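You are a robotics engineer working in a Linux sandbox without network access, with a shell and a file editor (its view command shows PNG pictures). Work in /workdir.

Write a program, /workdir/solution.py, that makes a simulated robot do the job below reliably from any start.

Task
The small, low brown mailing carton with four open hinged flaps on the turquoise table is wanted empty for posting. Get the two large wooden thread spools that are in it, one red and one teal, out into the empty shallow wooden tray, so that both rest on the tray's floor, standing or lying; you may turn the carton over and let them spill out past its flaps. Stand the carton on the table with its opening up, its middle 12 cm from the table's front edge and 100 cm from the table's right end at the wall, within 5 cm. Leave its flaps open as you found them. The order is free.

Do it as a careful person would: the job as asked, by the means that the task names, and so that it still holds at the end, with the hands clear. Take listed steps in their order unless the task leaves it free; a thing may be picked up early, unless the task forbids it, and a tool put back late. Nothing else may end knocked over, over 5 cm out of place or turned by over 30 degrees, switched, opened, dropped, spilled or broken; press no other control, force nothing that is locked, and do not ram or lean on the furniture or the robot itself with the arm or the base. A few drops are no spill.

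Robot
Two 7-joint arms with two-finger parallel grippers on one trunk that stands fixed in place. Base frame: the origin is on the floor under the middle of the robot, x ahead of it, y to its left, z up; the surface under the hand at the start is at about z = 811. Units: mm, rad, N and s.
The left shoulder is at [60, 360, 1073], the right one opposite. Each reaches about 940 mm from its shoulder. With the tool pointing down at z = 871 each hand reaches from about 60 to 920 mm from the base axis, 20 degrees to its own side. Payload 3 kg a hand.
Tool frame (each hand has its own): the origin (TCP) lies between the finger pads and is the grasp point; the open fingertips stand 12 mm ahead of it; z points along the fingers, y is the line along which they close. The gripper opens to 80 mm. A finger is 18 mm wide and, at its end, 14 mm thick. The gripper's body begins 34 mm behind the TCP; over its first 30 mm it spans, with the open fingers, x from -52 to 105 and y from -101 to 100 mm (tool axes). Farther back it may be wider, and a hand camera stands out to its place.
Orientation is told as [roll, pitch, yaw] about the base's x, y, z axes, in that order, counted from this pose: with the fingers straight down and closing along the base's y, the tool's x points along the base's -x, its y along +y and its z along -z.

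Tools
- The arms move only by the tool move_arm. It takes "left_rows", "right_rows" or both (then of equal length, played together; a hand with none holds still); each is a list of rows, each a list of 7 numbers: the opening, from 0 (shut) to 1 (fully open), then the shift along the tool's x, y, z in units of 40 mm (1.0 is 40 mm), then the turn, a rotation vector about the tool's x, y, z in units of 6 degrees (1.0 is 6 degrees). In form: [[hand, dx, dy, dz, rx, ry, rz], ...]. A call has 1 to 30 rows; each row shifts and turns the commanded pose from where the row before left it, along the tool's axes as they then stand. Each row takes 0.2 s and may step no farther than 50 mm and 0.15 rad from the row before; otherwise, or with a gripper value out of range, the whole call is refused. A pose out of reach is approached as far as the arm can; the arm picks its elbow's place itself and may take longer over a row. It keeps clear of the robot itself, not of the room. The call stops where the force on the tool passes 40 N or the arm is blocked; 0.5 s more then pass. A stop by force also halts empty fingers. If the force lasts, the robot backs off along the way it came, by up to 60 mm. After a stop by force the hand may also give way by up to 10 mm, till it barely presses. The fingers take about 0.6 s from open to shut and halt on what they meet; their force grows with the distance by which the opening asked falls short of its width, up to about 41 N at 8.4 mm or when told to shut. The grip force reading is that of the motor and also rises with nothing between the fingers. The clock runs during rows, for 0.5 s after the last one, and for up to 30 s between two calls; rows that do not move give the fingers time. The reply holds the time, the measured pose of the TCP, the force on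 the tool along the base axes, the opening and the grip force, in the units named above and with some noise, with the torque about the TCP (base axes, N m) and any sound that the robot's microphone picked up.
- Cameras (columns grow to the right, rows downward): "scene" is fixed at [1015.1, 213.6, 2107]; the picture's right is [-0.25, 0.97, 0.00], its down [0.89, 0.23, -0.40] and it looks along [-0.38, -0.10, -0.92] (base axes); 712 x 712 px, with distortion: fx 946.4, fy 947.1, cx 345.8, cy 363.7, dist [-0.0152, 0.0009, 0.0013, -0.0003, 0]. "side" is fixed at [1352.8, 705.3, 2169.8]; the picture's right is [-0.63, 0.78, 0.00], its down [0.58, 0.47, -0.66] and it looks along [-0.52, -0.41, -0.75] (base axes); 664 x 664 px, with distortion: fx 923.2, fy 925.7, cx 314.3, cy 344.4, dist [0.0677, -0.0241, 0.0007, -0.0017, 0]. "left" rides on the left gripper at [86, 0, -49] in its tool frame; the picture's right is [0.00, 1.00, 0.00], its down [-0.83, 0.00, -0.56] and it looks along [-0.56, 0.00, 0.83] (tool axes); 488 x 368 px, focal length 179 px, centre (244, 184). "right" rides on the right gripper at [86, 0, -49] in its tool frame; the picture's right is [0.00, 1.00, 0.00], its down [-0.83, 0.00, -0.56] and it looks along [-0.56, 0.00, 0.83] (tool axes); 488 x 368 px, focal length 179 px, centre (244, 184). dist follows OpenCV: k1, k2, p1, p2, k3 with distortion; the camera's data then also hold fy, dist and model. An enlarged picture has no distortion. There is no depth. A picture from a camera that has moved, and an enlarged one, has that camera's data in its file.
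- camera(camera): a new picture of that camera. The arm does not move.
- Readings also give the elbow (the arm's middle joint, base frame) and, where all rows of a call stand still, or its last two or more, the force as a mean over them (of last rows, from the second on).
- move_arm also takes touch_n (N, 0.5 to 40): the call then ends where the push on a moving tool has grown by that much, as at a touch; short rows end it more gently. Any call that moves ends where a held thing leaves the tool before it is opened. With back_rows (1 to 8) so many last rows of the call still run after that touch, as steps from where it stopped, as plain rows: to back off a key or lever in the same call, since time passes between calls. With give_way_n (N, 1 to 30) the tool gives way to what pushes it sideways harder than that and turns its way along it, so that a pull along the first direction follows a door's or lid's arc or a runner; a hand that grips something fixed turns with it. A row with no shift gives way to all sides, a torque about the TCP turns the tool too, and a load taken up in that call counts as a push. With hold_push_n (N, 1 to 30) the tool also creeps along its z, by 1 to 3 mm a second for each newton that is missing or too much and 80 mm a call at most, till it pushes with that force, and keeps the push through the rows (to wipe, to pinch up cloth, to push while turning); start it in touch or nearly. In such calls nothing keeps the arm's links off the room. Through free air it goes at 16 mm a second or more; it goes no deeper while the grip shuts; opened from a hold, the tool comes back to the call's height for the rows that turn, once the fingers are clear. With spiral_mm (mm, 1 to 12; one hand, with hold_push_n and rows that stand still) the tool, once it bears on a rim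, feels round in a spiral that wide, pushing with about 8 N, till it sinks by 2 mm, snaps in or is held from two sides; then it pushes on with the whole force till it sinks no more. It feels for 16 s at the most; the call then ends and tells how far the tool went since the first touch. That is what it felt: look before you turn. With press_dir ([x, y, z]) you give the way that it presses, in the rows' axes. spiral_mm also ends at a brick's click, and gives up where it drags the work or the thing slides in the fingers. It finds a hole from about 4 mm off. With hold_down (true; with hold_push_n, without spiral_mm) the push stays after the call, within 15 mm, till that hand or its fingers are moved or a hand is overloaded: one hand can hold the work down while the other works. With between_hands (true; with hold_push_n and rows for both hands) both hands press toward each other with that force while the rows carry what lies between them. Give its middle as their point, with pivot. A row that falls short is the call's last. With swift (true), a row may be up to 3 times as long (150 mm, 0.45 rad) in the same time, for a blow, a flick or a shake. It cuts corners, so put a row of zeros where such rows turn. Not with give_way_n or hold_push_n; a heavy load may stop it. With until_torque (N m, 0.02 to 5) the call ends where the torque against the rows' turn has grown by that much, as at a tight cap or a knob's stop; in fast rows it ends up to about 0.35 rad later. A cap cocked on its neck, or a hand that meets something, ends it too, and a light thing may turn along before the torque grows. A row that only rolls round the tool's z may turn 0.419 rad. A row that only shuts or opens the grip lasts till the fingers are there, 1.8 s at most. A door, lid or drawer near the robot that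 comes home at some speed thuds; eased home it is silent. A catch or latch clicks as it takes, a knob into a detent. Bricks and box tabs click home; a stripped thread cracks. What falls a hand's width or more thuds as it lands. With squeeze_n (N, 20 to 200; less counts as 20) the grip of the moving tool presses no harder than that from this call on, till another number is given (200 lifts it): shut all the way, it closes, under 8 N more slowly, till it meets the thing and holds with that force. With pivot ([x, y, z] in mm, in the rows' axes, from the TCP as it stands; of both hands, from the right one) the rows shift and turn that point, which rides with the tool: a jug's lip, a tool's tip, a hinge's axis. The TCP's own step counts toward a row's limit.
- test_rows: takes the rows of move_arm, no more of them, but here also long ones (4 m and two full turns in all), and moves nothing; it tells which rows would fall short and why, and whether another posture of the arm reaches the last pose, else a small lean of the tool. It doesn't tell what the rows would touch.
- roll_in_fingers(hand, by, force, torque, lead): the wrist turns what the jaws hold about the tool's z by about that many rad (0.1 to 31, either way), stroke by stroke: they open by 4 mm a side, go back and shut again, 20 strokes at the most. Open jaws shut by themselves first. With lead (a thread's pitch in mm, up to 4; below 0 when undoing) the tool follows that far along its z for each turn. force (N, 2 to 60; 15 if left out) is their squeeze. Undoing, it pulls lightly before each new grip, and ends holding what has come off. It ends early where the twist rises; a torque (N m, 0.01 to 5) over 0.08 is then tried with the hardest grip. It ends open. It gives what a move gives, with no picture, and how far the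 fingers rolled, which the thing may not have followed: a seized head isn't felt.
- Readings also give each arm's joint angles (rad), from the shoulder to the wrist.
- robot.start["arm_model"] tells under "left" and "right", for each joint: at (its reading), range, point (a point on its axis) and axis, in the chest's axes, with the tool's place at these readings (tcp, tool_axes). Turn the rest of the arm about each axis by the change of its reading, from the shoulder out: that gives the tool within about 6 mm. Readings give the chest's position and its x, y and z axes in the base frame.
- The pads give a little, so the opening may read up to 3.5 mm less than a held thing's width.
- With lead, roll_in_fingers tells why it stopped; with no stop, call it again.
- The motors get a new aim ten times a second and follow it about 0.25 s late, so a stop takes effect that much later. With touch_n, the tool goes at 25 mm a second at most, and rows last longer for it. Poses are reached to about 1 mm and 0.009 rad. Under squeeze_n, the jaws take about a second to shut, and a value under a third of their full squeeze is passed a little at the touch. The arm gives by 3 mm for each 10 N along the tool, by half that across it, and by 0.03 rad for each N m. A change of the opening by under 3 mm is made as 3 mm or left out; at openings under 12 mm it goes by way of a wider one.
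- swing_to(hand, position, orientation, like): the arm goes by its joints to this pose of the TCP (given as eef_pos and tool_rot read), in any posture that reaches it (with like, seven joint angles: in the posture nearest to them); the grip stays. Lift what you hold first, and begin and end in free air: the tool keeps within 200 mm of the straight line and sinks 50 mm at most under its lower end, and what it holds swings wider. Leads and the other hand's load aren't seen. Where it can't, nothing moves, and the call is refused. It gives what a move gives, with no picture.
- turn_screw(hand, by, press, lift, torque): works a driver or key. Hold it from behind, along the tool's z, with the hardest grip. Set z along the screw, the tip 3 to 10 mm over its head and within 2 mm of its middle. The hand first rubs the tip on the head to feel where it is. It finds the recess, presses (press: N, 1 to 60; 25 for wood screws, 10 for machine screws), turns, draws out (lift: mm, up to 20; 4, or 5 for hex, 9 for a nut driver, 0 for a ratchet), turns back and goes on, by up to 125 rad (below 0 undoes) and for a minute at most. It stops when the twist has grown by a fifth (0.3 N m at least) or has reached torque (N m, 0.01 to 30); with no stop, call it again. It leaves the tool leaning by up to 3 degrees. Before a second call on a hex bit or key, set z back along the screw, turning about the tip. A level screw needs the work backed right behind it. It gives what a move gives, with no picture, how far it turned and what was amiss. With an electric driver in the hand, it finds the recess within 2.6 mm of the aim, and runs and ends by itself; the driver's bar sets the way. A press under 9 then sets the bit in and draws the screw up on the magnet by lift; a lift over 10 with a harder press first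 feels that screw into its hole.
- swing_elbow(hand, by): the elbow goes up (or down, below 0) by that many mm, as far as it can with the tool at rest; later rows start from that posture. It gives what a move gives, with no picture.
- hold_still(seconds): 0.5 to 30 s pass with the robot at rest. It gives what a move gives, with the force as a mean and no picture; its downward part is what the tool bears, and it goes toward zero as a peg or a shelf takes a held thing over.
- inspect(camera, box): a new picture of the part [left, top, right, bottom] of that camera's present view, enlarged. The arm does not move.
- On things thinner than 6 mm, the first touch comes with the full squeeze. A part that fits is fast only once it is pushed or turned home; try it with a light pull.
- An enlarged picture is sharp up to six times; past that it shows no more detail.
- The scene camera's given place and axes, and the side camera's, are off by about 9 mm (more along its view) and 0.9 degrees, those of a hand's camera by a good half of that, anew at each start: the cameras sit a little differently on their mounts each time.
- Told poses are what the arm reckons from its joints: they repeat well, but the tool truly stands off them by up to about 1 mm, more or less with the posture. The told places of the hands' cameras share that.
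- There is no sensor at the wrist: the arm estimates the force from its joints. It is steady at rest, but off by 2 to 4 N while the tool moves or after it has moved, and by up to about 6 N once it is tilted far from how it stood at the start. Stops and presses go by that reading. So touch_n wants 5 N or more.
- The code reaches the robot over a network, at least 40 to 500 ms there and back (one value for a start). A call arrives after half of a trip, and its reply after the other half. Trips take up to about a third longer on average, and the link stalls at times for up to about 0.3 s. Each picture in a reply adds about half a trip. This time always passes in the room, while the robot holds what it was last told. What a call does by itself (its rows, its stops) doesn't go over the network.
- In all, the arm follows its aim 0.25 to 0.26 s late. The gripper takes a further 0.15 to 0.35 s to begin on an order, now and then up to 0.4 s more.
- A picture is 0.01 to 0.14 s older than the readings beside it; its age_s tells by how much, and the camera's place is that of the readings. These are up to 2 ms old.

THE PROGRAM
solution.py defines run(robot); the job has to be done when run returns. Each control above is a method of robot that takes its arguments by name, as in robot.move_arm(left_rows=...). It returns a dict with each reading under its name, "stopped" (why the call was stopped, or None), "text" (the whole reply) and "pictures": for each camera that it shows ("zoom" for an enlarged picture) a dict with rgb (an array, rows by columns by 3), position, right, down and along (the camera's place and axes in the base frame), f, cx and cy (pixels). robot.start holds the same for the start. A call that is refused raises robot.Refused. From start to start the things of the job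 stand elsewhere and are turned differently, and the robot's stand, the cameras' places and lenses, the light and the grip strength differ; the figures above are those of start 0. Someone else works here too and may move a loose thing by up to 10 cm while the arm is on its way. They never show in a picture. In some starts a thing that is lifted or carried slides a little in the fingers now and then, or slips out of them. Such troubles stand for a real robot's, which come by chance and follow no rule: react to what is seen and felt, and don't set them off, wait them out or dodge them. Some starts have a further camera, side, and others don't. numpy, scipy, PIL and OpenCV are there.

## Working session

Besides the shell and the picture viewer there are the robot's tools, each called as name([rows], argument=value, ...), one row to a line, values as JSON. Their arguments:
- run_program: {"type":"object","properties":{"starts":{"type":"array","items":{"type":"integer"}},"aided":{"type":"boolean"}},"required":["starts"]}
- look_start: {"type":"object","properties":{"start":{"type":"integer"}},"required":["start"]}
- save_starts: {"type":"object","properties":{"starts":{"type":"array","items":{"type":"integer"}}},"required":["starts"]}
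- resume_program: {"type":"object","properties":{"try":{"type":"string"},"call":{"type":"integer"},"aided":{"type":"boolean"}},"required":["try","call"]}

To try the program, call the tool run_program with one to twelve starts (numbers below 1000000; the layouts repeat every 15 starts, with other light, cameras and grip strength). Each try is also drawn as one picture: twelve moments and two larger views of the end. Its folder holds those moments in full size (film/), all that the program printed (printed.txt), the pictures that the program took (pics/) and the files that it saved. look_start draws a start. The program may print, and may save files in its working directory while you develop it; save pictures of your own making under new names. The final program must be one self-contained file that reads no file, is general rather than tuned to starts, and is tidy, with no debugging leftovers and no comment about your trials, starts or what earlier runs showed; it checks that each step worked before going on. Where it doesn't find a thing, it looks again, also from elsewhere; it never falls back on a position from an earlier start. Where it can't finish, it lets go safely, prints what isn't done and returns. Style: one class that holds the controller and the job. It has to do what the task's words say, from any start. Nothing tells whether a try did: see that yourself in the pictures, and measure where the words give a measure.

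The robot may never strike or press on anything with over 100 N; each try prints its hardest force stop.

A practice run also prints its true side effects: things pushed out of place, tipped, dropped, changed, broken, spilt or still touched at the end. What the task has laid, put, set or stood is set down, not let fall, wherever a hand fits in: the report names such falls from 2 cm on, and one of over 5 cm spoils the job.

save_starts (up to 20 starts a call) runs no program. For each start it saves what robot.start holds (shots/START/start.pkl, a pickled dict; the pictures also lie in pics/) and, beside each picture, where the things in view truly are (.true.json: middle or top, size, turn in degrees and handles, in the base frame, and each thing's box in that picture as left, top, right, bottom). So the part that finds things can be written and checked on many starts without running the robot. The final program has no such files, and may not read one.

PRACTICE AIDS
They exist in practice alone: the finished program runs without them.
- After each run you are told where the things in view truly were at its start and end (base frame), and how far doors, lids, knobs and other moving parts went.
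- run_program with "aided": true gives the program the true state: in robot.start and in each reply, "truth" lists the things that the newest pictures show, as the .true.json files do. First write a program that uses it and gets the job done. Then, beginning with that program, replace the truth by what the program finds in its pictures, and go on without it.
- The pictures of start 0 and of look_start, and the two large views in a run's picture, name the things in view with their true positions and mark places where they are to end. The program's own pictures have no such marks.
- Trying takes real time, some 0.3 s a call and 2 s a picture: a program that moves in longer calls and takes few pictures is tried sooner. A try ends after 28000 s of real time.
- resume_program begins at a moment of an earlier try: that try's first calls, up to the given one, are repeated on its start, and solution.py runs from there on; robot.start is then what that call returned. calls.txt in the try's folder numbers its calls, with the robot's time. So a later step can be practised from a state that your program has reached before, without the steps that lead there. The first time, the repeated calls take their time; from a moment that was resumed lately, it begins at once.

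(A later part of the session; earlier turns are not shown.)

```bash
cd /workdir && wc -l src/*.py && cat src/a_geo.py src/b_plan.py
```

```text
  195 src/a_geo.py
  228 src/b_plan.py
  178 src/c_see.py
  139 src/c_spool.py
  370 src/d_job.py
    2 src/e_run.py
   95 src/x_aided.py
   81 src/x_log.py
    6 src/x_t1.py
   39 src/x_t2.py
   51 src/x_t3.py
 1384 total
"""Empty the mailing carton's two spools into the tray and stand the carton at its place.

The right arm does the work, guided by its hand camera. Lengths are in mm. Angles are in
degrees, poses on the table are [x, y, heading], and a solid is (centre, axes, half sizes).
"""
from itertools import product
from types import SimpleNamespace

import cv2
import numpy as np
from scipy import ndimage
from scipy.spatial.transform import Rotation

UP = np.array([0.0, 0.0, 1.0])
TABLE_Z, TABLE_BAND = 811.0, 10.0
FROM_EDGE, FROM_END = 120.0, 1000.0     # where the carton's middle is wanted
BARE_DEPTH = 268.0                      # the strip of table in front of the sewing things
CLUTTER_HEIGHT, WALL_ROOM = 300.0, 170.0
CLEAR_Z = TABLE_Z + 198.0               # safely above the flaps

SPOOL_RADIUS, SPOOL_HALF = 19.0, 28.0
CARTON_HALF, CARTON_HEIGHT, CARD = (85.0, 120.0), 96.0, 4.0     # its x points at the low flap
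HINGE_HEIGHT, FLAP_LENGTH = (98.0, 93.0), 83.0
USUAL_FLAPS = (165.0, 110.0, 110.0, 110.0)
TRAY_HALF, TRAY_HEIGHT, TRAY_WALL, TRAY_FLOOR = (110.0, 140.0), 50.0, 7.0, 5.0


def unit(v):
    return v / np.maximum(np.linalg.norm(v, axis=-1, keepdims=True), 1e-9)


def dot(a, b):
    return (a * b).sum(-1)


def wrap(angle, low=-180.0):
    return (angle - low) % 360.0 + low


def heading(angle):
    a = np.radians(angle)
    return np.stack([np.cos(a), np.sin(a), 0.0 * a], -1)


def spin(angle):
    """Rotation about the vertical."""
    x = heading(angle)
    return np.stack([x, np.cross(UP, x), np.broadcast_to(UP, x.shape)], -1)


def tool_axes(yaw, side_lean=0.0, pitch=0.0):
    """Fingers down, turned by yaw and then leant about the tool's x and y."""
    lean = np.stack(np.broadcast_arrays(side_lean, pitch), -1)
    return spin(yaw) @ np.diag([-1.0, 1, -1]) @ Rotation.from_euler('XY', lean, degrees=True).as_matrix()


def tool_angles(axes):
    """The inverse of tool_axes, with the yaw inside the span that the wrist can turn through."""
    yaw, side_lean, pitch = Rotation.from_matrix(np.diag([-1.0, 1, -1]) @ axes).as_euler('ZXY', degrees=True)
    return np.array([wrap(-yaw, -100.0), side_lean, pitch])


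def foot(pose):
    return np.array([pose[0], pose[1], TABLE_Z])


def in_frame(pose, point):
    return (point - foot(pose)) @ spin(pose[2])


def open_box(pose, half, height, wall, floor):
    """A floor and four walls."""
    solids = [(foot(pose) + UP * floor / 2, spin(pose[2]), np.array([half[0] - wall, half[1] - wall, floor / 2]))]
    for k in range(4):
        axes = spin(pose[2] + 90 * k)
        solids.append((foot(pose) + axes @ [half[k % 2] - wall / 2, 0, height / 2], axes,
                       np.array([wall / 2, half[1 - k % 2], height / 2])))
    return solids


def table_solids(table):
    """The table's pose is that of its front right corner. A wooden band runs round its inlay."""
    half = np.array([350.0, 1200.0, 15.0])
    centre = foot(table) + spin(table[2]) @ (half * [1, 1, -1])
    return [(centre, spin(table[2]), half - [inset, inset, 0]) for inset in (0.0, TABLE_BAND)]


def clutter_solid(table):
    """The sewing things behind the bare strip of the table."""
    half = np.array([300.0, 1500.0, CLUTTER_HEIGHT])
    return foot(table) + spin(table[2]) @ [BARE_DEPTH + half[0], 1000, 0], spin(table[2]), half


def wall_solid(table):
    """The wall at the table's right end, with the things that stand along it."""
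    return foot(table) + spin(table[2]) @ [0, WALL_ROOM - 300, 0], spin(table[2]), np.array([900.0, 300.0, 900.0])


def tray_solids(tray):
    return open_box(tray, TRAY_HALF, TRAY_HEIGHT, TRAY_WALL, TRAY_FLOOR)


def flap_solid(carton, k):
    """The axes run from the hinge to the tip, along the hinge, and through the card."""
    out, along, _ = spin(carton[2] + 90 * k).T
    angle = np.radians(carton[3 + k])
    rise = UP * np.sin(angle) - out * np.cos(angle)
    hinge = foot(carton) + out * CARTON_HALF[k % 2] + UP * HINGE_HEIGHT[k % 2]
    return (hinge + rise * FLAP_LENGTH / 2, np.column_stack([rise, along, np.cross(rise, along)]),
            np.array([FLAP_LENGTH / 2, CARTON_HALF[1 - k % 2] - 2, CARD / 2]))


def carton_solids(carton):
    """carton is its pose followed by the four flaps' angles."""
    return open_box(carton, CARTON_HALF, CARTON_HEIGHT, CARD, CARD) + [flap_solid(carton, k) for k in range(4)]


def funnel_solids(carton):
    """The carton for a hand that enters it: walls and flaps are filled out from behind."""
    floor, *plates = carton_solids(carton)
    behind = [[25.0, 0, 0]] * 4 + [[0, 0, -25.0]] * 4
    return [floor] + [(centre + axes @ b, axes, half + np.abs(b)) for (centre, axes, half), b in zip(plates, behind)]


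def solid_distance(points, solids):
    flat = np.ascontiguousarray(points.reshape(-1, 3).T, np.float32)
    nearest = np.full(flat.shape[1], 1e9, np.float32)
    for centre, axes, half in solids:
        over = np.abs(np.float32(axes.T) @ flat - np.float32(centre @ axes)[:, None]) - np.float32(half)[:, None]
        depth = np.minimum(over.max(0), 0)
        np.maximum(over, 0, out=over)
        np.minimum(nearest, np.sqrt((over * over).sum(0)) + depth, out=nearest)
    return nearest.reshape(points.shape[:-1])


def spool_distance(points, spool):
    offset = points - spool.centre
    along = offset @ spool.axis
    side = np.sqrt(np.maximum(np.einsum('...i,...i', offset, offset) - along ** 2, 0)) - SPOOL_RADIUS
    end = np.abs(along) - SPOOL_HALF
    return np.hypot(np.maximum(side, 0), np.maximum(end, 0)) + np.minimum(np.maximum(side, end), 0)


def edge_points(solids, step):
    """Points along the longer edges of each solid, and the edges' directions."""
    points, directions = [], []
    for centre, axes, half in solids:
        for k in range(3):
            count = int(2 * half[k] / step)
            line = np.outer((np.arange(count) + 0.5) * 2 / max(count, 1) - 1, half[k] * axes[:, k])
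            corners = np.array([(-1, -1), (-1, 1), (1, -1), (1, 1)]) @ (half * axes).T[[k - 1, k - 2]]
            points.append((centre + corners[:, None] + line).reshape(-1, 3))
            directions.append(np.tile(axes[:, k], (4 * count, 1)))
    return np.vstack(points), np.vstack(directions)


def loft(sections, step):
    """Points on the edges of a stack of polygons."""
    rings = np.array(sections, float)
    starts = np.vstack([*rings, *rings[:-1]])
    ends = np.vstack([*np.roll(rings, 1, 1), *rings[1:]])
    points = [np.linspace(a, b, int(np.linalg.norm(b - a) / step) + 2) for a, b in zip(starts, ends)]
    return np.unique(np.round(np.vstack(points), 1), axis=0)


def hand_outline():
    """Points on the shut hand (tool axes), and which way each goes as it opens."""
    def block(x0, x1, y0, y1, z):
        return [(x0, y0, z), (x1, y0, z), (x1, y1, z), (x0, y1, z)]

    def lozenge(middle, end, y, z):
        side = [(end, -y, z), (middle, -30, z), (middle, 30, z), (end, y, z)]
        return side + [(-a, -b, c) for a, b, c in side]

    finger = loft([block(-9, 9, 0, 14, 12), block(-9, 9, 0, 15, -6), block(-10.5, 10.5, 5, 26, -27)], 8)
    body = np.vstack([
        loft([lozenge(17, 17, 92, -34), lozenge(20, 19, 101, -44)], 9),
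        loft([lozenge(20, 19, 101, -52), lozenge(26, 20, 101, -75), lozenge(32, 20, 101, -100)], 12),
        loft([lozenge(44, 22, 95, -110), lozenge(44, 22, 95, -135)], 18),
        loft([block(-52, -20, -17, 17, -44), block(-52, -20, -17, 17, -82)], 10),
        loft([[(98, y, -45), (112, y, -65), (92, y, -79), (77, y, -58)] for y in (-13, 13)], 8),
        np.linspace((85, 0, -63), (30, 0, -87), 8),
        loft([46 * heading(np.arange(0, 360, 30)) + z * UP for z in (-107, -230)], 20)])
    sides = np.repeat([1, -1, 0], [len(finger), len(finger), len(body)])
    return np.vstack([finger, finger * [1, -1, 1], body]), sides


HAND_POINTS, HAND_SIDES = hand_outline()


def hand_solids(position, axes, opening):
    """The parts of the hand that stand in its camera's view."""
    parts = [((0, side * (opening / 2 + 8), 2), (11, 10, 12)) for side in (-1, 1)]
    parts += [((0, side * (opening / 2 + 16), -22), (13, 14, 14)) for side in (-1, 1)] + [((0, 0, -50), (22, 103, 18))]
    return [(position + axes @ centre, axes, np.array(half, float)) for centre, half in parts]
SHOULDER = np.array([60.0, -360.0, 1073.0])
WRIST_BACK, WRIST_OFFSET, WRIST_RADIUS, WRIST_REACH = 207.0, 88.0, 62.0, 708.0
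WRIST_TURN = (-112.0, 202.0)
TIP = 12.0                              # the fingertips, ahead of the TCP
FLAP_OPENING = 44.0
HOVER = 9.0                             # a raking fingertip begins to feel this far above the spool


def wrist(position, axes):
    """For each tool pose: the wrist's centre, how far it is past any limit, and past the arm's length."""
    flange = position - WRIST_BACK * axes[..., 2]
    inward = np.einsum('...i,...ij->...j', SHOULDER - flange, axes) * [1, 1, 0]
    centre = flange + WRIST_OFFSET * np.einsum('...ij,...j->...i', axes, unit(inward))
    turn = wrap(np.degrees(np.arctan2(inward[..., 1], inward[..., 0])), -135.0)
    stretch = np.maximum(np.linalg.norm(centre - SHOULDER, axis=-1) - WRIST_REACH, 0)
    return centre, np.maximum(stretch, np.maximum(WRIST_TURN[0] - turn, turn - WRIST_TURN[1])), stretch


def distance(points, solids, spools):
    return np.min([solid_distance(points, solids)] + [spool_distance(points, s) for s in spools], axis=0)


def hand_gaps(position, axes, opening, way, solids, spools, passes=1):
    """Distances from things of n hands, as they stand and as they travel along their ways."""
    points = position[:, None] + HAND_POINTS @ axes.transpose(0, 2, 1)
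    points += (HAND_SIDES * opening[:, None] / 2)[..., None] * axes[:, None, :, 1]
    points = np.concatenate([points, wrist(position, axes)[0][:, None]], 1).astype(np.float32)
    radius = np.r_[np.zeros(len(HAND_POINTS)), WRIST_RADIUS]
    share = np.arange(points.shape[1]) * 0.618 % 1
    shares = [0 * share] + [((share + k) / passes) ** 2 for k in range(passes)]
    return np.hstack([distance(points + np.float32(s[:, None] * way[:, None]), solids, spools) - radius for s in shares])


def optimise(build, room, ranges, enough, rng):
    """Search for a plan by damped least squares from many random beginnings.

    build(parameters) gives n plans, each with flaws (to be kept small) and a fault (to be
    nil); room(plans, passes) gives their gaps, which are to be at least enough.
    Returns the faultless plans, best first, each with its least gap.
    """
    low, high = np.array(ranges, float).T

    def plans_at(phases):
        return build(low + (high - low) * (1 + np.sin(phases)) / 2)

    def residuals(phases):
        flat, parts = phases.reshape(-1, len(low)), []
        for i in range(0, len(flat), 50):
            plans = plans_at(flat[i:i + 50])
            parts.append(np.column_stack([np.maximum(enough - room(plans, 1), 0) ** 2 / 4, plans.flaws, 20 * plans.fault]))
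        return np.vstack(parts).reshape(*phases.shape[:-1], -1)

    crowd = np.arcsin(rng.uniform(-0.98, 0.98, (12000, len(low))))
    crowd = crowd[np.argsort(plans_at(crowd).fault, kind='stable')[:1000]]
    errors, identity = residuals(crowd), np.eye(len(low))
    for generation in range(18):
        keep = np.argsort(dot(errors, errors))[:max(int(60 * 0.8 ** generation), 6)]
        crowd, errors = crowd[keep], errors[keep]
        slopes = (residuals(crowd[:, None] + 0.004 * identity) - errors[:, None]) / 0.004
        normal, push = slopes @ slopes.transpose(0, 2, 1), slopes @ errors[..., None]
        scale = dot(errors, errors)[:, None, None] * identity + 1e-6 * identity
        steps = np.stack([-gain * np.linalg.solve(normal + damping * scale, push)[..., 0]
                          for gain, damping in ((1.7, 0.5), (1.5, 3), (1.3, 20), (1, 200))], 1)
        trials = np.concatenate([crowd[:, None], crowd[:, None] + steps], 1)
        results = np.concatenate([errors[:, None], residuals(trials[:, 1:])], 1)
        best = np.arange(len(crowd)), dot(results, results).argmin(1)
        crowd, errors = trials[best], results[best]
    plans = plans_at(crowd)
    plans.gap, plans.cost = room(plans, 12).min(1), dot(errors, errors)
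    plans.cost += np.maximum(enough - plans.gap, 0) ** 4 / 8
    return [SimpleNamespace(**{name: value[i] for name, value in vars(plans).items()})
            for i in np.argsort(plans.cost) if plans.fault[i] < 1]


def way_out(axes, share, rise):
    """Away from the work: straight up (share 0), back along the fingers (1), or in between."""
    way = UP * (1 - share[:, None]) - axes[..., 2] * share[:, None]
    return way * rise / way[:, 2:]


def overhead(position, axes):
    """The position, raised as far as the open hand needs to be clear of the flaps."""
    lowest = position[2] + ((HAND_POINTS + np.outer(HAND_SIDES, [0, 40, 0])) @ axes[2]).min()
    return position + max(CLEAR_Z - lowest, 0) * UP


def half_height(spool):
    return SPOOL_HALF * abs(spool.axis[2]) + SPOOL_RADIUS * np.hypot(*spool.axis[:2])


def plan_grasp(spool, others, solids, rng):
    """Pinch a spool across its side or, where it lies, by its two ends."""
    upward = unit(UP - spool.axis * spool.axis[2])

    def build(p):
        yaw, side_lean, pitch, slide, pad, offset, opening, share = p.T
        axes = tool_axes(yaw, side_lean, pitch)
        closing, ahead = axes[..., 1], axes[..., 2]
        skew = np.degrees(np.arcsin(np.minimum(np.abs(closing @ spool.axis), 1)))
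        by_ends = skew > 50
        skew = np.where(by_ends, 90 - skew, skew)
        slope = np.tan(np.radians(skew))
        play = np.maximum(np.where(by_ends, 11 - SPOOL_HALF * slope, SPOOL_HALF - 3 - SPOOL_RADIUS * slope), 0)
        line = spool.centre + (slide * play)[:, None] * np.where(by_ends[:, None], upward, spool.axis)
        position = line + offset[:, None] * closing - pad[:, None] * ahead
        way = way_out(axes, share, CLEAR_Z - spool.centre[2] + half_height(spool))
        off_middle = np.linalg.norm(np.cross(spool.centre - position, closing), axis=1)
        return SimpleNamespace(
            position=position, axes=axes, opening=opening, way=way,
            flaws=np.column_stack([off_middle / 10, (pad + 3) / 5, skew / 10, offset / 8, side_lean / 25, pitch / 20,
                                   (opening - 80) / 30]),
            fault=np.maximum(skew - np.where(by_ends, 18, 33), 0) + wrist(position, axes)[1] + wrist(position + way, axes)[1])

    def room(plans, passes):
        return hand_gaps(plans.position, plans.axes, plans.opening, plans.way, solids, [spool, *others], passes)

    ranges = [(-90, 250), (-40, 40), (-35, 45), (-1, 1), (-6, 6), (-16, 16), (50, 80), (0, 1)]
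    return optimise(build, room, ranges, 8.0, rng)


def plan_rake(spool, shift, others, solids, rng):
    """Set one fingertip on top of a spool, so as to draw it part of the way through shift.

    A lying spool slides along its axis but rolls across it, out from under the finger, and a
    standing one tips: so the stroke is limited.
    """
    ahead = unit(shift)
    if abs(spool.axis[2]) > 0.7:
        along, across, spans = ahead, np.cross(UP, ahead), [(-15, 10), (-10, 10)]
        stroke = 50 * ahead
    else:
        along, across = (v * (1 if v @ ahead > 0 else -1) for v in (spool.axis, unit(np.cross(UP, spool.axis))))
        spans = [(-18, 22), (-8, 6)]
        stroke = (shift @ along * along + 2 * shift @ across * across) * [1, 1, 0]
        stroke *= min(1, 40 / max(stroke @ across, 1), 70 / np.linalg.norm(stroke))
    top = spool.centre + UP * (SPOOL_HALF if abs(spool.axis[2]) > 0.7 else SPOOL_RADIUS) / max(abs(spool.axis[2]), np.hypot(*spool.axis[:2]))

    def build(p):
        yaw, side_lean, pitch, finger, lengthwise, crosswise, length, opening, share = p.T
        axes = tool_axes(yaw, side_lean, pitch)
        edge = np.sign(finger) * (opening / 2 + 7) - 7 * np.tanh(axes[:, 2, 1] * 12)
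        tip = np.column_stack([-9 * np.tanh(axes[:, 2, 0] * 12), edge, np.full(len(p), TIP)])
        position = top + np.outer(lengthwise, along) + np.outer(crosswise, across) - np.einsum('nij,nj->ni', axes, tip)
        position += HOVER * UP
        way = way_out(axes, share, CLEAR_Z - top[2] + 2 * half_height(spool))
        return SimpleNamespace(
            position=position, axes=axes, opening=opening, way=way, stroke=np.outer(length, stroke),
            flaws=np.column_stack([side_lean / 30, pitch / 12, (lengthwise + 8) / 8, (crosswise + 3) / 4, 6 * (1 - length)]),
            fault=wrist(position, axes)[1] + wrist(position + way, axes)[1] + wrist(position + np.outer(length, stroke), axes)[1])

    def room(plans, passes):
        hand = plans.axes, plans.opening
        return np.hstack([hand_gaps(plans.position, *hand, plans.way, solids, [spool, *others], passes),
                          hand_gaps(plans.position - HOVER * UP, *hand, plans.stroke, solids, others, passes)])

    return optimise(build, room, [(-90, 250), (-50, 50), (-35, 45), (-1, 1), *spans, (0.4, 1), (0, 80), (0, 1)], 6.0, rng)


def plan_setting(spool, grasp, tray, others, solids, rng):
    """Where and how to set a grasped spool down. The hand leans as it did, as far as there is room."""
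    held_centre, held_axis = (spool.centre - grasp.position) @ grasp.axes, spool.axis @ grasp.axes
    held_centre[1] = 0
    angles = tool_angles(grasp.axes)

    def build(p):
        x, y, yaw, side_change, pitch_change = p.T
        axes = tool_axes(yaw, angles[1] + side_change, angles[2] + pitch_change)
        upright = np.minimum(np.abs(axes[:, 2] @ held_axis), 1)
        height = SPOOL_HALF * upright + SPOOL_RADIUS * np.sqrt(1 - upright ** 2)
        centre = foot(tray) + np.column_stack([x, y, TRAY_FLOOR + height]) @ spin(tray[2]).T
        position = centre - axes @ held_centre
        way = way_out(axes, np.ones(len(p)), CLEAR_Z - TABLE_Z)
        tilt = np.degrees(np.minimum(np.arcsin(upright), np.arccos(upright)))
        near = [np.maximum(85 - np.linalg.norm(centre - s.centre, axis=1), 0) / 4 for s in others]
        return SimpleNamespace(
            position=position, axes=axes, opening=np.full(len(p), 80.0), way=way, centre=centre,
            flaws=np.column_stack([x / 40, y / 60, wrap(yaw - angles[0]) / 60, side_change / 12, pitch_change / 12, tilt / 5, *near]),
            fault=wrist(position, axes)[1] + wrist(position + way, axes)[1])

    def room(plans, passes):
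        column = plans.centre[:, None] + np.linspace(0, 1, 12)[:, None] * plans.way[:, None]
        return np.hstack([hand_gaps(plans.position, plans.axes, plans.opening, plans.way, solids, others, passes),
                          hand_gaps(plans.position, plans.axes, plans.opening, 0 * plans.way, tray_solids(tray)[:1], [], 0) + 8,
                          distance(column, solids, others) - SPOOL_HALF])

    x, y = np.array(TRAY_HALF) - TRAY_WALL - 45
    return optimise(build, room, [(-x, x), (-y, y), (-90, 250), (-25, 25), (-25, 25)], 14.0, rng)


def plan_slide(carton, goal, table, solids, spools):
    """The carton's states on its way over the table to the goal, with a detour where it needs room."""
    goal = np.array([*goal[:2], carton[2] + wrap(goal[2] - carton[2]), *carton[3:]])
    outline = in_frame(carton, edge_points(carton_solids(carton), 12)[0])
    options = []
    for offset in [(x, y, 0) for x in range(0, -61, -15) for y in (0, 25, 50, 90)]:
        detour = np.r_[spin(table[2]) @ offset, np.zeros(4)]
        corners = [carton, carton + detour, goal + detour, goal]
        legs = [np.linspace(a, b, int(np.ceil(np.linalg.norm((b - a)[:3] * [1, 1, 3]) / 14)) + 1)[1:]
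                for a, b in zip(corners, corners[1:])]
        path = np.vstack([carton, *legs])
        gaps = np.array([distance(foot(p) + outline @ spin(p[2]).T, solids, spools).min() for p in path])
        depths = np.array([in_frame(table, foot(p))[0] for p in path])
        if gaps.min() >= min(8, gaps[0] - 1, gaps[-1] - 1) and depths.min() >= min(55, depths[0]):
            options.append(path)
    return min(options, key=len, default=None)


def plan_flap_holds(path, flaps, skews, solids, spools):
    """Ways of taking a flap between the fingers and going with it through the carton's states, best first."""
    plans = []
    for k in flaps:
        centres, frames, _ = map(np.array, zip(*[flap_solid(carton, k) for carton in path]))
        for flip, shift, skew, pitch in product((-1, 1), (-55, 0, 55), skews, (-45, -25, 0, 25, 45)):
            lean = Rotation.from_euler('XY', [skew, pitch], degrees=True).as_matrix()
            axes = frames @ np.array([[0, 0, -1], [flip, 0, 0], [0, -flip, 0]]) @ lean
            positions = centres + frames @ [FLAP_LENGTH / 2 - 12, shift, 0]
            ways = 75 * frames[..., 0]
            tops = np.array([overhead(p, a) for p, a in zip(positions + ways, axes)])
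            if np.ptp([tool_angles(a)[0] for a in axes]) > 200 or (wrist(positions, axes)[1] + wrist(tops, axes)[1]).any():
                continue
            opening = np.full(len(path), FLAP_OPENING)
            own = min(hand_gaps(positions[[i]], axes[[i]], opening[[i]], ways[[i]], carton_solids(path[i]), [], 4).min() for i in (0, -1))
            other = hand_gaps(positions[::2], axes[::2], opening[::2], ways[::2], solids, spools).min()
            plans.append(SimpleNamespace(
                position=positions[0], axes=axes[0], opening=FLAP_OPENING, way=ways[0], gap=min(own, other + 6),
                poses=list(zip(positions, axes)),
                cost=abs(shift) / 55 + abs(pitch) / 25 + abs(skew) / 10 + max(20 - other, 0) / 8))
    return sorted(plans, key=lambda plan: plan.cost)
```

```bash
cd /workdir && cat src/c_see.py src/c_spool.py
```

```text
def blur(image, sigma):
    return cv2.GaussianBlur(image, (0, 0), sigma)


def make_view(shot, hand):
    """A picture with its camera, and its edges as vectors at twice the angle of their normals."""
    rgb = shot['rgb'].astype(np.float32)
    logs = np.log(blur(rgb, 0.5) + 12)
    squared = ((cv2.Sobel(logs, -1, 1, 0) + 1j * cv2.Sobel(logs, -1, 0, 1)) ** 2).sum(2) / 64
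    squared /= blur(np.abs(squared), 2.5) + 0.0006
    return SimpleNamespace(
        rgb=rgb, edges=np.dstack([squared.real, squared.imag]), hand=hand,
        told=(np.array(shot['position']), np.column_stack([shot['right'], shot['down'], shot['along']])),
        f=float(shot['f']), middle=np.float32([shot['cx'], shot['cy']]) - 0.5)


def mounted(view, mount):
    """The view as seen from where the camera truly sits: mount is its shift and turn."""
    position, axes = view.told
    turn = Rotation.from_rotvec(mount[3:], degrees=True).as_matrix()
    return SimpleNamespace(**{**vars(view), 'position': position + axes @ mount[:3], 'axes': axes @ turn})


def project(view, points):
    local = (points - view.position.astype(points.dtype)) @ view.axes.astype(points.dtype)
    return view.f * local[..., :2] / np.maximum(local[..., 2:], 1) + view.middle


def sample(image, pixels):
    """The picture's values at the pixels, and zero outside it."""
    flat = np.zeros((-(-pixels.size // 2048) * 1024, 2), np.float32)
    flat[:pixels.size // 2] = pixels.reshape(-1, 2)
    values = cv2.remap(image, flat.reshape(-1, 1024, 2), None, cv2.INTER_LINEAR)
    return values.reshape(len(flat), -1)[:pixels.size // 2].reshape(pixels.shape[:-1] + image.shape[2:])


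def first_hit(origin, rays, solids, inset=0.0):
    """How many times its length each ray goes before it meets a solid."""
    flat = np.ascontiguousarray(rays.reshape(-1, 3).T, np.float32)
    nearest = np.full(flat.shape[1], np.inf, np.float32)
    for centre, axes, half in solids:
        rate = 1 / (np.float32(axes.T) @ flat + np.float32(1e-9))
        middle, spread = np.float32((centre - origin) @ axes)[:, None] * rate, np.float32(half - inset)[:, None] * np.abs(rate)
        enter, leave = (middle - spread).max(0), (middle + spread).min(0)
        nearest = np.where((enter < leave) & (leave > 0), np.minimum(nearest, enter), nearest)
    return nearest.reshape(rays.shape[:-1])


def in_sight(view, points, solids):
    inside = (np.abs(project(view, points) - view.middle) < view.middle - 3).all(-1)
    return inside & (first_hit(view.position, points - view.position, [*solids, *view.hand], 0.6) > 1)


def edge_normals(view, points, directions):
    """Where points on edges fall in the picture, and the edges' normals there."""
    pixels = project(view, points)
    return pixels, unit(project(view, points + directions) - pixels)[..., ::-1] * np.float32([1, -1])


def edge_strength(edges, pixels, normals):
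    value, x, y = sample(edges, pixels), normals[..., 0], normals[..., 1]
    return value[..., 0] * (x * x - y * y) + value[..., 1] * 2 * x * y


def edge_support(views, solids, others, sigma=1.5):
    """How strongly the pictures show the solids' edges, on the mean over those in sight."""
    points, directions = edge_points(solids, 8)
    found = np.concatenate([
        edge_strength(blur(view.edges, sigma), *edge_normals(view, points, directions))[in_sight(view, points, [*solids, *others])]
        for view in views])
    return found.sum() / (len(found) + 20)


def match_outline(views, solids, places, headings):
    """For each place: the pose there at which the solids' outline matches the edges best, and how well."""
    points, directions = edge_points(solids, 45)
    above = np.array([0, 0, TABLE_Z + 400])
    shown = first_hit(above, points - above, solids, 0.6) > 1
    totals, counts = np.zeros((2, len(headings), len(places)))
    for view in views:
        edges = blur(view.edges, 2.5)
        for total, count, turn in zip(totals, counts, spin(headings)):
            moved = np.float32(points[shown] @ turn.T) + np.float32(places * [1, 1, 0])[:, None]
            strength = edge_strength(edges, *edge_normals(view, moved, np.float32(directions[shown] @ turn.T)))
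            total += np.clip(strength, -0.1, 0.4).sum(1)
            count += (strength != 0).sum(1)
    scores = totals / (counts + 20)
    return np.column_stack([places[:, :2], headings[scores.argmax(0)]]), scores.max(0)


def match_nearby(views, pose, solids):
    steps = np.arange(-112, 113, 8)
    poses, scores = match_outline(views, solids, grid(pose, steps, steps), pose[2] + np.arange(-32.0, 33.0, 4.0))
    return poses[scores.argmax()]


def find_tray_and_carton(views, table):
    places = grid(table, np.arange(50, 230, 10), np.arange(130, 1150, 10))
    trays, tray_scores = match_outline(views, tray_solids(np.zeros(3)), places, np.arange(-90.0, 90.0, 5.0))
    cartons, carton_scores = match_outline(views, carton_solids([0, 0, 0, *USUAL_FLAPS]), places, np.arange(0.0, 360.0, 5.0))
    apart = np.linalg.norm(places[:, None] - places, axis=-1) > min(TRAY_HALF) + min(CARTON_HALF)
    i, k = np.unravel_index(((tray_scores[:, None] + carton_scores) * apart).argmax(), apart.shape)
    return trays[i], np.array([*cartons[k], *USUAL_FLAPS])


def grid(pose, xs, ys):
    """Points on the table, laid out in the pose's frame."""
    return foot(pose) + np.stack(np.meshgrid(xs, ys, [0], indexing='ij'), -1).reshape(-1, 3) @ spin(pose[2]).T


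MOUNT, TABLE, TRAY, CARTON, CARTON_POSE = slice(0, 6), slice(6, 9), slice(9, 12), slice(12, 19), slice(12, 15)
MOUNT_ERROR = np.array([5, 5, 5, 0.5, 0.5, 0.5])


def scene_solids(scene):
    return table_solids(scene[TABLE]) + tray_solids(scene[TRAY]) + carton_solids(scene[CARTON])


def fit_scene(views, scene, free, widths):
    """Draw the modelled edges onto the pictures' edges, looking less and less far for them.

    scene holds the camera's mount and the table's, the tray's and the carton's states.
    """
    free = np.concatenate([np.arange(len(scene))[part] for part in free])
    nudges = 0.05 * np.eye(len(scene))[free]
    stiffness = np.r_[30 / MOUNT_ERROR ** 2, np.zeros(len(scene) - 6)][free]
    for width in widths:
        solids = scene_solids(scene)
        points, directions = edge_points(solids, 12)
        nudged = [edge_points(scene_solids(scene + nudge), 12)[0] if nudge[6:].any() else points for nudge in nudges]
        normal, push = np.diag(stiffness + 0.05), -stiffness * scene[free]
        offsets = np.linspace(-2.5, 2.5, 31) * width
        for told in views:
            view = mounted(told, scene[MOUNT])
            seen = in_sight(view, points, [*solids, clutter_solid(scene[TABLE])]) & (points[:, 2] > TABLE_Z - 1)
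            pixels, normals = edge_normals(view, points[seen], directions[seen])
            across = pixels[:, None] + offsets[:, None] * normals[:, None]
            pull = np.maximum(edge_strength(view.edges, across, normals[:, None]), 0) ** 1.5 * np.exp(-(offsets / width) ** 2 / 2)
            total = pull.sum(1) + 1e-6
            trust = total * width / (total * width + 8)
            slopes = np.array([dot(project(mounted(told, (scene + nudge)[MOUNT]), moved[seen]) - pixels, normals)
                               for nudge, moved in zip(nudges, nudged)]) / 0.05
            normal += slopes * trust @ slopes.T
            push += slopes * trust @ (pull @ offsets / total)
        scene = scene + 1.3 * np.linalg.solve(normal, push) @ nudges / 0.05
    return scene


def scan_flaps(views, carton):
    """Try each flap at every angle."""
    carton, angles = carton.copy(), np.arange(20.0, 175.0, 3.0)
    edges = [blur(view.edges, 2.0) for view in views]
    for k in range(4):
        rest = [solid for i, solid in enumerate(carton_solids(carton)) if i != 5 + k]
        scores = []
        for carton[3 + k] in angles:
            flap = flap_solid(carton, k)
            points, directions = edge_points([flap], 10)
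            scores.append(sum(edge_strength(e, *edge_normals(view, points, directions)) @ in_sight(view, points, [flap, *rest])
                              for view, e in zip(views, edges)))
        carton[3 + k] = angles[np.argmax(scores)]
    return carton


def find_table(views):
    """The front right corner of the largest turquoise patch at the table's height."""
    xs, ys = np.arange(250.0, 1000.0, 4.0), np.arange(-1100.0, 500.0, 4.0)
    points = grid(np.zeros(3), xs, ys)
    turquoise = np.zeros(len(points), bool)
    for view in views:
        red, green, blue = sample(view.rgb, project(view, points)).T
        turquoise |= (green > 1.2 * red + 5) & (np.abs(blue - green) < 0.2 * green) & in_sight(view, points, [])
    patches = ndimage.binary_opening(turquoise.reshape(len(xs), len(ys)), iterations=2)
    labels, count = ndimage.label(patches)
    if not count:
        return None
    rows, columns = np.nonzero(labels == 1 + np.bincount(labels[patches] - 1).argmax())
    return np.array([np.percentile(xs[rows], 0.5) - TABLE_BAND, np.percentile(ys[columns], 0.3) - TABLE_BAND, 0.0])
RED, TEAL, WOOD, DEPTH = range(4)


def ramp(value, low, high):
    return np.clip((value - low) / (high - low), 0, 1)


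def with_odds(told, scene):
    """Add to a view, for each pixel, what speaks for red thread, teal thread or a spool's wood
    in front of what the scene would show there, and how deep the scene lies."""
    view = mounted(told, scene[MOUNT])
    rows, columns = view.rgb.shape[:2]
    pixels = np.dstack(np.meshgrid(np.arange(columns), np.arange(rows)))
    rays = np.dstack([(pixels - view.middle) / view.f, np.ones((rows, columns))]) @ view.axes.T
    depths = np.array([first_hit(view.position, rays, solids) for solids in (
        tray_solids(scene[TRAY]) + carton_solids(scene[CARTON]), table_solids(scene[TABLE])[1:],
        [clutter_solid(scene[TABLE]), *view.hand])])
    depth = np.minimum(depths.min(0), 2000)
    tan, table = (ndimage.binary_erosion(depths[k] == depth, iterations=3) for k in range(2))
    logs = np.log(blur(view.rgb, 0.7) + 6)
    warmth = logs[..., :2] - logs[..., 1:]
    if tan.sum() > 2000:
        warmth += np.float32([0.26, 0.34]) - np.median(warmth[tan], axis=0)
    red_green, green_blue = warmth[..., 0], warmth[..., 1]
    red = ramp(red_green - green_blue, 0.15, 0.45) * ramp(red_green, 0.2, 0.4)
    teal = ramp(red_green, 0.05, -0.15) * ramp(logs[..., 0] - np.log(blur(view.rgb[..., 0], 10) + 6), 0.35, 0.15)
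    wood = ramp(red_green + green_blue, 0.2, 0.35) * (1 - red)
    view.odds = np.float32(np.dstack([red * (0.3 + (tan | table)) - 0.3, teal * (0.3 + tan) - 0.3,
                                      wood * table - np.maximum(red, teal) / 2, depth]))
    return view


def spool_model():
    """The half of a spool that faces a camera lying toward +y and +z.

    Patches have a place, a normal as long as their area, and whether they are thread. Edges
    have a place, a direction as long as they are, and whether they lie behind the near end.
    """
    def ring(angles, radius, z):
        return radius * heading(angles) + z * UP

    half, full = np.arange(15.0, 180.0, 25.0), np.arange(0.0, 360.0, 20.0)
    patches = [(ring(half, 17.8, z), 49 * heading(half), True) for z in np.linspace(-19, 19, 7)]
    patches += [(ring(half, 19, z), 50 * heading(half), False) for z in (-25, 25)]
    patches += [(ring(full[::step], radius, 28), 47 * UP, False) for step, radius in ((1, 15), (3, 8))]
    edges = [(ring(full, 19, 28), 6.6 * heading(full + 90), False)]
    edges += [(ring(half, radius, z), 8 * heading(half + 90), True) for z, radius in ((-28, 19), (-22, 18), (22, 19))]
    edges += [(ring(np.array([0.0, 180.0]), 17.8, z), 7 * UP, True) for z in np.linspace(-21, 21, 7)]
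    return [[np.float32(np.concatenate([np.broadcast_to(part[k], part[0].shape) for part in parts])) for k in range(3)]
            for parts in (patches, edges)]


SPOOL_PATCHES, SPOOL_EDGES = spool_model()


def spool_evidence(views, centres, axes, colour, sigma):
    """For each pose of a spool: what speaks for it by colour (in cm2), by edges (in cm),
    and how much edge would be in sight."""
    evidence = np.zeros((3, len(centres)))
    for view in views:
        toward = view.position - centres
        end = axes * np.where(dot(axes, toward) < 0, -1, 1)[:, None]
        side = np.cross(toward, end)
        frames = np.float32(np.stack([unit(side), np.cross(end, unit(side)), end], 1))
        sight = np.einsum('nij,nj->ni', frames, unit(toward))

        def seen(local):
            points = np.float32(centres)[:, None] + local @ frames
            odds = sample(view.odds, project(view, points))
            return points, odds, odds[..., DEPTH] > (points - np.float32(view.position)) @ np.float32(view.axes[:, 2]) - 8

        places, normals, thread = SPOOL_PATCHES
        _, odds, shown = seen(places)
        evidence[0] += (np.where(thread[:, 0], odds[..., colour], odds[..., WOOD]) * np.maximum(sight @ normals.T, 0) * shown).sum(1) / 100
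        places, directions, behind = SPOOL_EDGES
        points, _, shown = seen(places)
        lengths = np.sqrt(np.maximum(dot(directions, directions) - (sight @ directions.T) ** 2, 0)) * shown / 10
        lengths *= 1 - behind[:, 0] * ramp(np.linalg.norm(side, axis=1), 60, SPOOL_RADIUS)[:, None]
        strength = edge_strength(blur(view.edges, sigma), *edge_normals(view, points, unit(directions) @ frames))
        evidence[1] += (np.minimum(strength, 1.5) * lengths).sum(1)
        evidence[2] += lengths.sum(1)
    return evidence


def refine_spool(views, spool, resting, rng):
    """Improve a spool's pose by trying ever nearer ones. A resting one keeps its height and tilt."""
    spread = np.repeat([4.0, 0.15] if resting else [7.0, 0.3], 3)
    if resting:
        spread *= [1, 1, 0, *([spool.axis[2] == 0] * 2), 0]
    pose = np.r_[spool.centre, spool.axis]
    for shrink in 0.75 ** np.arange(9):
        poses = pose + shrink * spread * rng.standard_normal((60 if resting else 150, 6))
        poses[:, 3:] = unit(poses[:, 3:])
        by_colour, by_edges, _ = spool_evidence(views, poses[:, :3], poses[:, 3:], spool.colour, 0.5 + 1.5 * shrink)
        pose = poses[np.argsort(-by_colour - by_edges)[:4]].mean(0)
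    centre, axis = pose[:3], unit(pose[3:])
    by_colour, by_edges, outline = spool_evidence(views, centre[None], axis[None], spool.colour, 0.6)[:, 0]
    return SimpleNamespace(centre=centre, axis=axis, colour=spool.colour, score=by_colour + by_edges,
                           by_colour=by_colour, outline=outline, sharpness=by_edges / (outline + 3))


def resting_places(scene):
    """Points on the floors of the carton and the tray, on the table round them, and on top of them."""
    places = grid(scene[TABLE], np.arange(-60.0, BARE_DEPTH - 10, 6), np.arange(150.0, 1250.0, 6))
    tray, carton = tray_solids(scene[TRAY]), carton_solids(scene[CARTON])
    above = foot(scene[CARTON]) + 20000 * UP
    layers = []
    for solids in ([table_solids(scene[TABLE])[0], tray[0], carton[0]], tray + carton):
        share = first_hit(above, places - above, solids)
        layers.append(above + (places - above)[share < 2] * share[share < 2, None])
    return np.unique(np.round(np.vstack(layers)), axis=0)


def find_spools(views, scene, colours, rng):
    """The spools of these colours, as far as they are seen."""
    places = resting_places(scene)
    places = places[solid_distance(places + SPOOL_RADIUS * UP, tray_solids(scene[TRAY]) + carton_solids(scene[CARTON])) > 12]
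    hints = sum(sample(blur(np.maximum(view.odds, 0), 7), project(view, places + 30 * UP)) for view in views)
    turns = np.vstack([UP, heading(np.arange(0.0, 180.0, 15.0))])
    heights = np.where(turns[:, 2:] > 0, SPOOL_HALF, SPOOL_RADIUS)
    spools = []
    for _ in colours:
        found = []
        for colour in set(colours) - {spool.colour for spool in spools}:
            free = distance(places + 25 * UP, [], spools) > 10
            likely = np.argsort(-(hints[:, colour] + hints[:, WOOD] / 2) * free)[:300]
            centres, axes = (places[likely, None] + heights * UP).reshape(-1, 3), np.tile(turns, (len(likely), 1))
            scores = spool_evidence(views, centres, axes, colour, 2.0)[:2].sum(0)
            for standing in (True, False):
                i = np.where((axes[:, 2] > 0) == standing, scores, -np.inf).argmax()
                found.append(refine_spool(views, SimpleNamespace(centre=centres[i], axis=axes[i], colour=colour), True, rng))
        best = max(found, key=lambda spool: spool.score)
        if best.sharpness < 0.8:
            tilted = [refine_spool(views, refine_spool(views, spool, False, rng), False, rng)
                      for spool in found if spool.colour == best.colour]
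            best = max([best] + [spool for spool in tilted if spool.score > 1.2 * best.score], key=lambda spool: spool.score)
        if best.by_colour > 0.5 and best.sharpness > 0.4:
            spools.append(best)
    return spools
```

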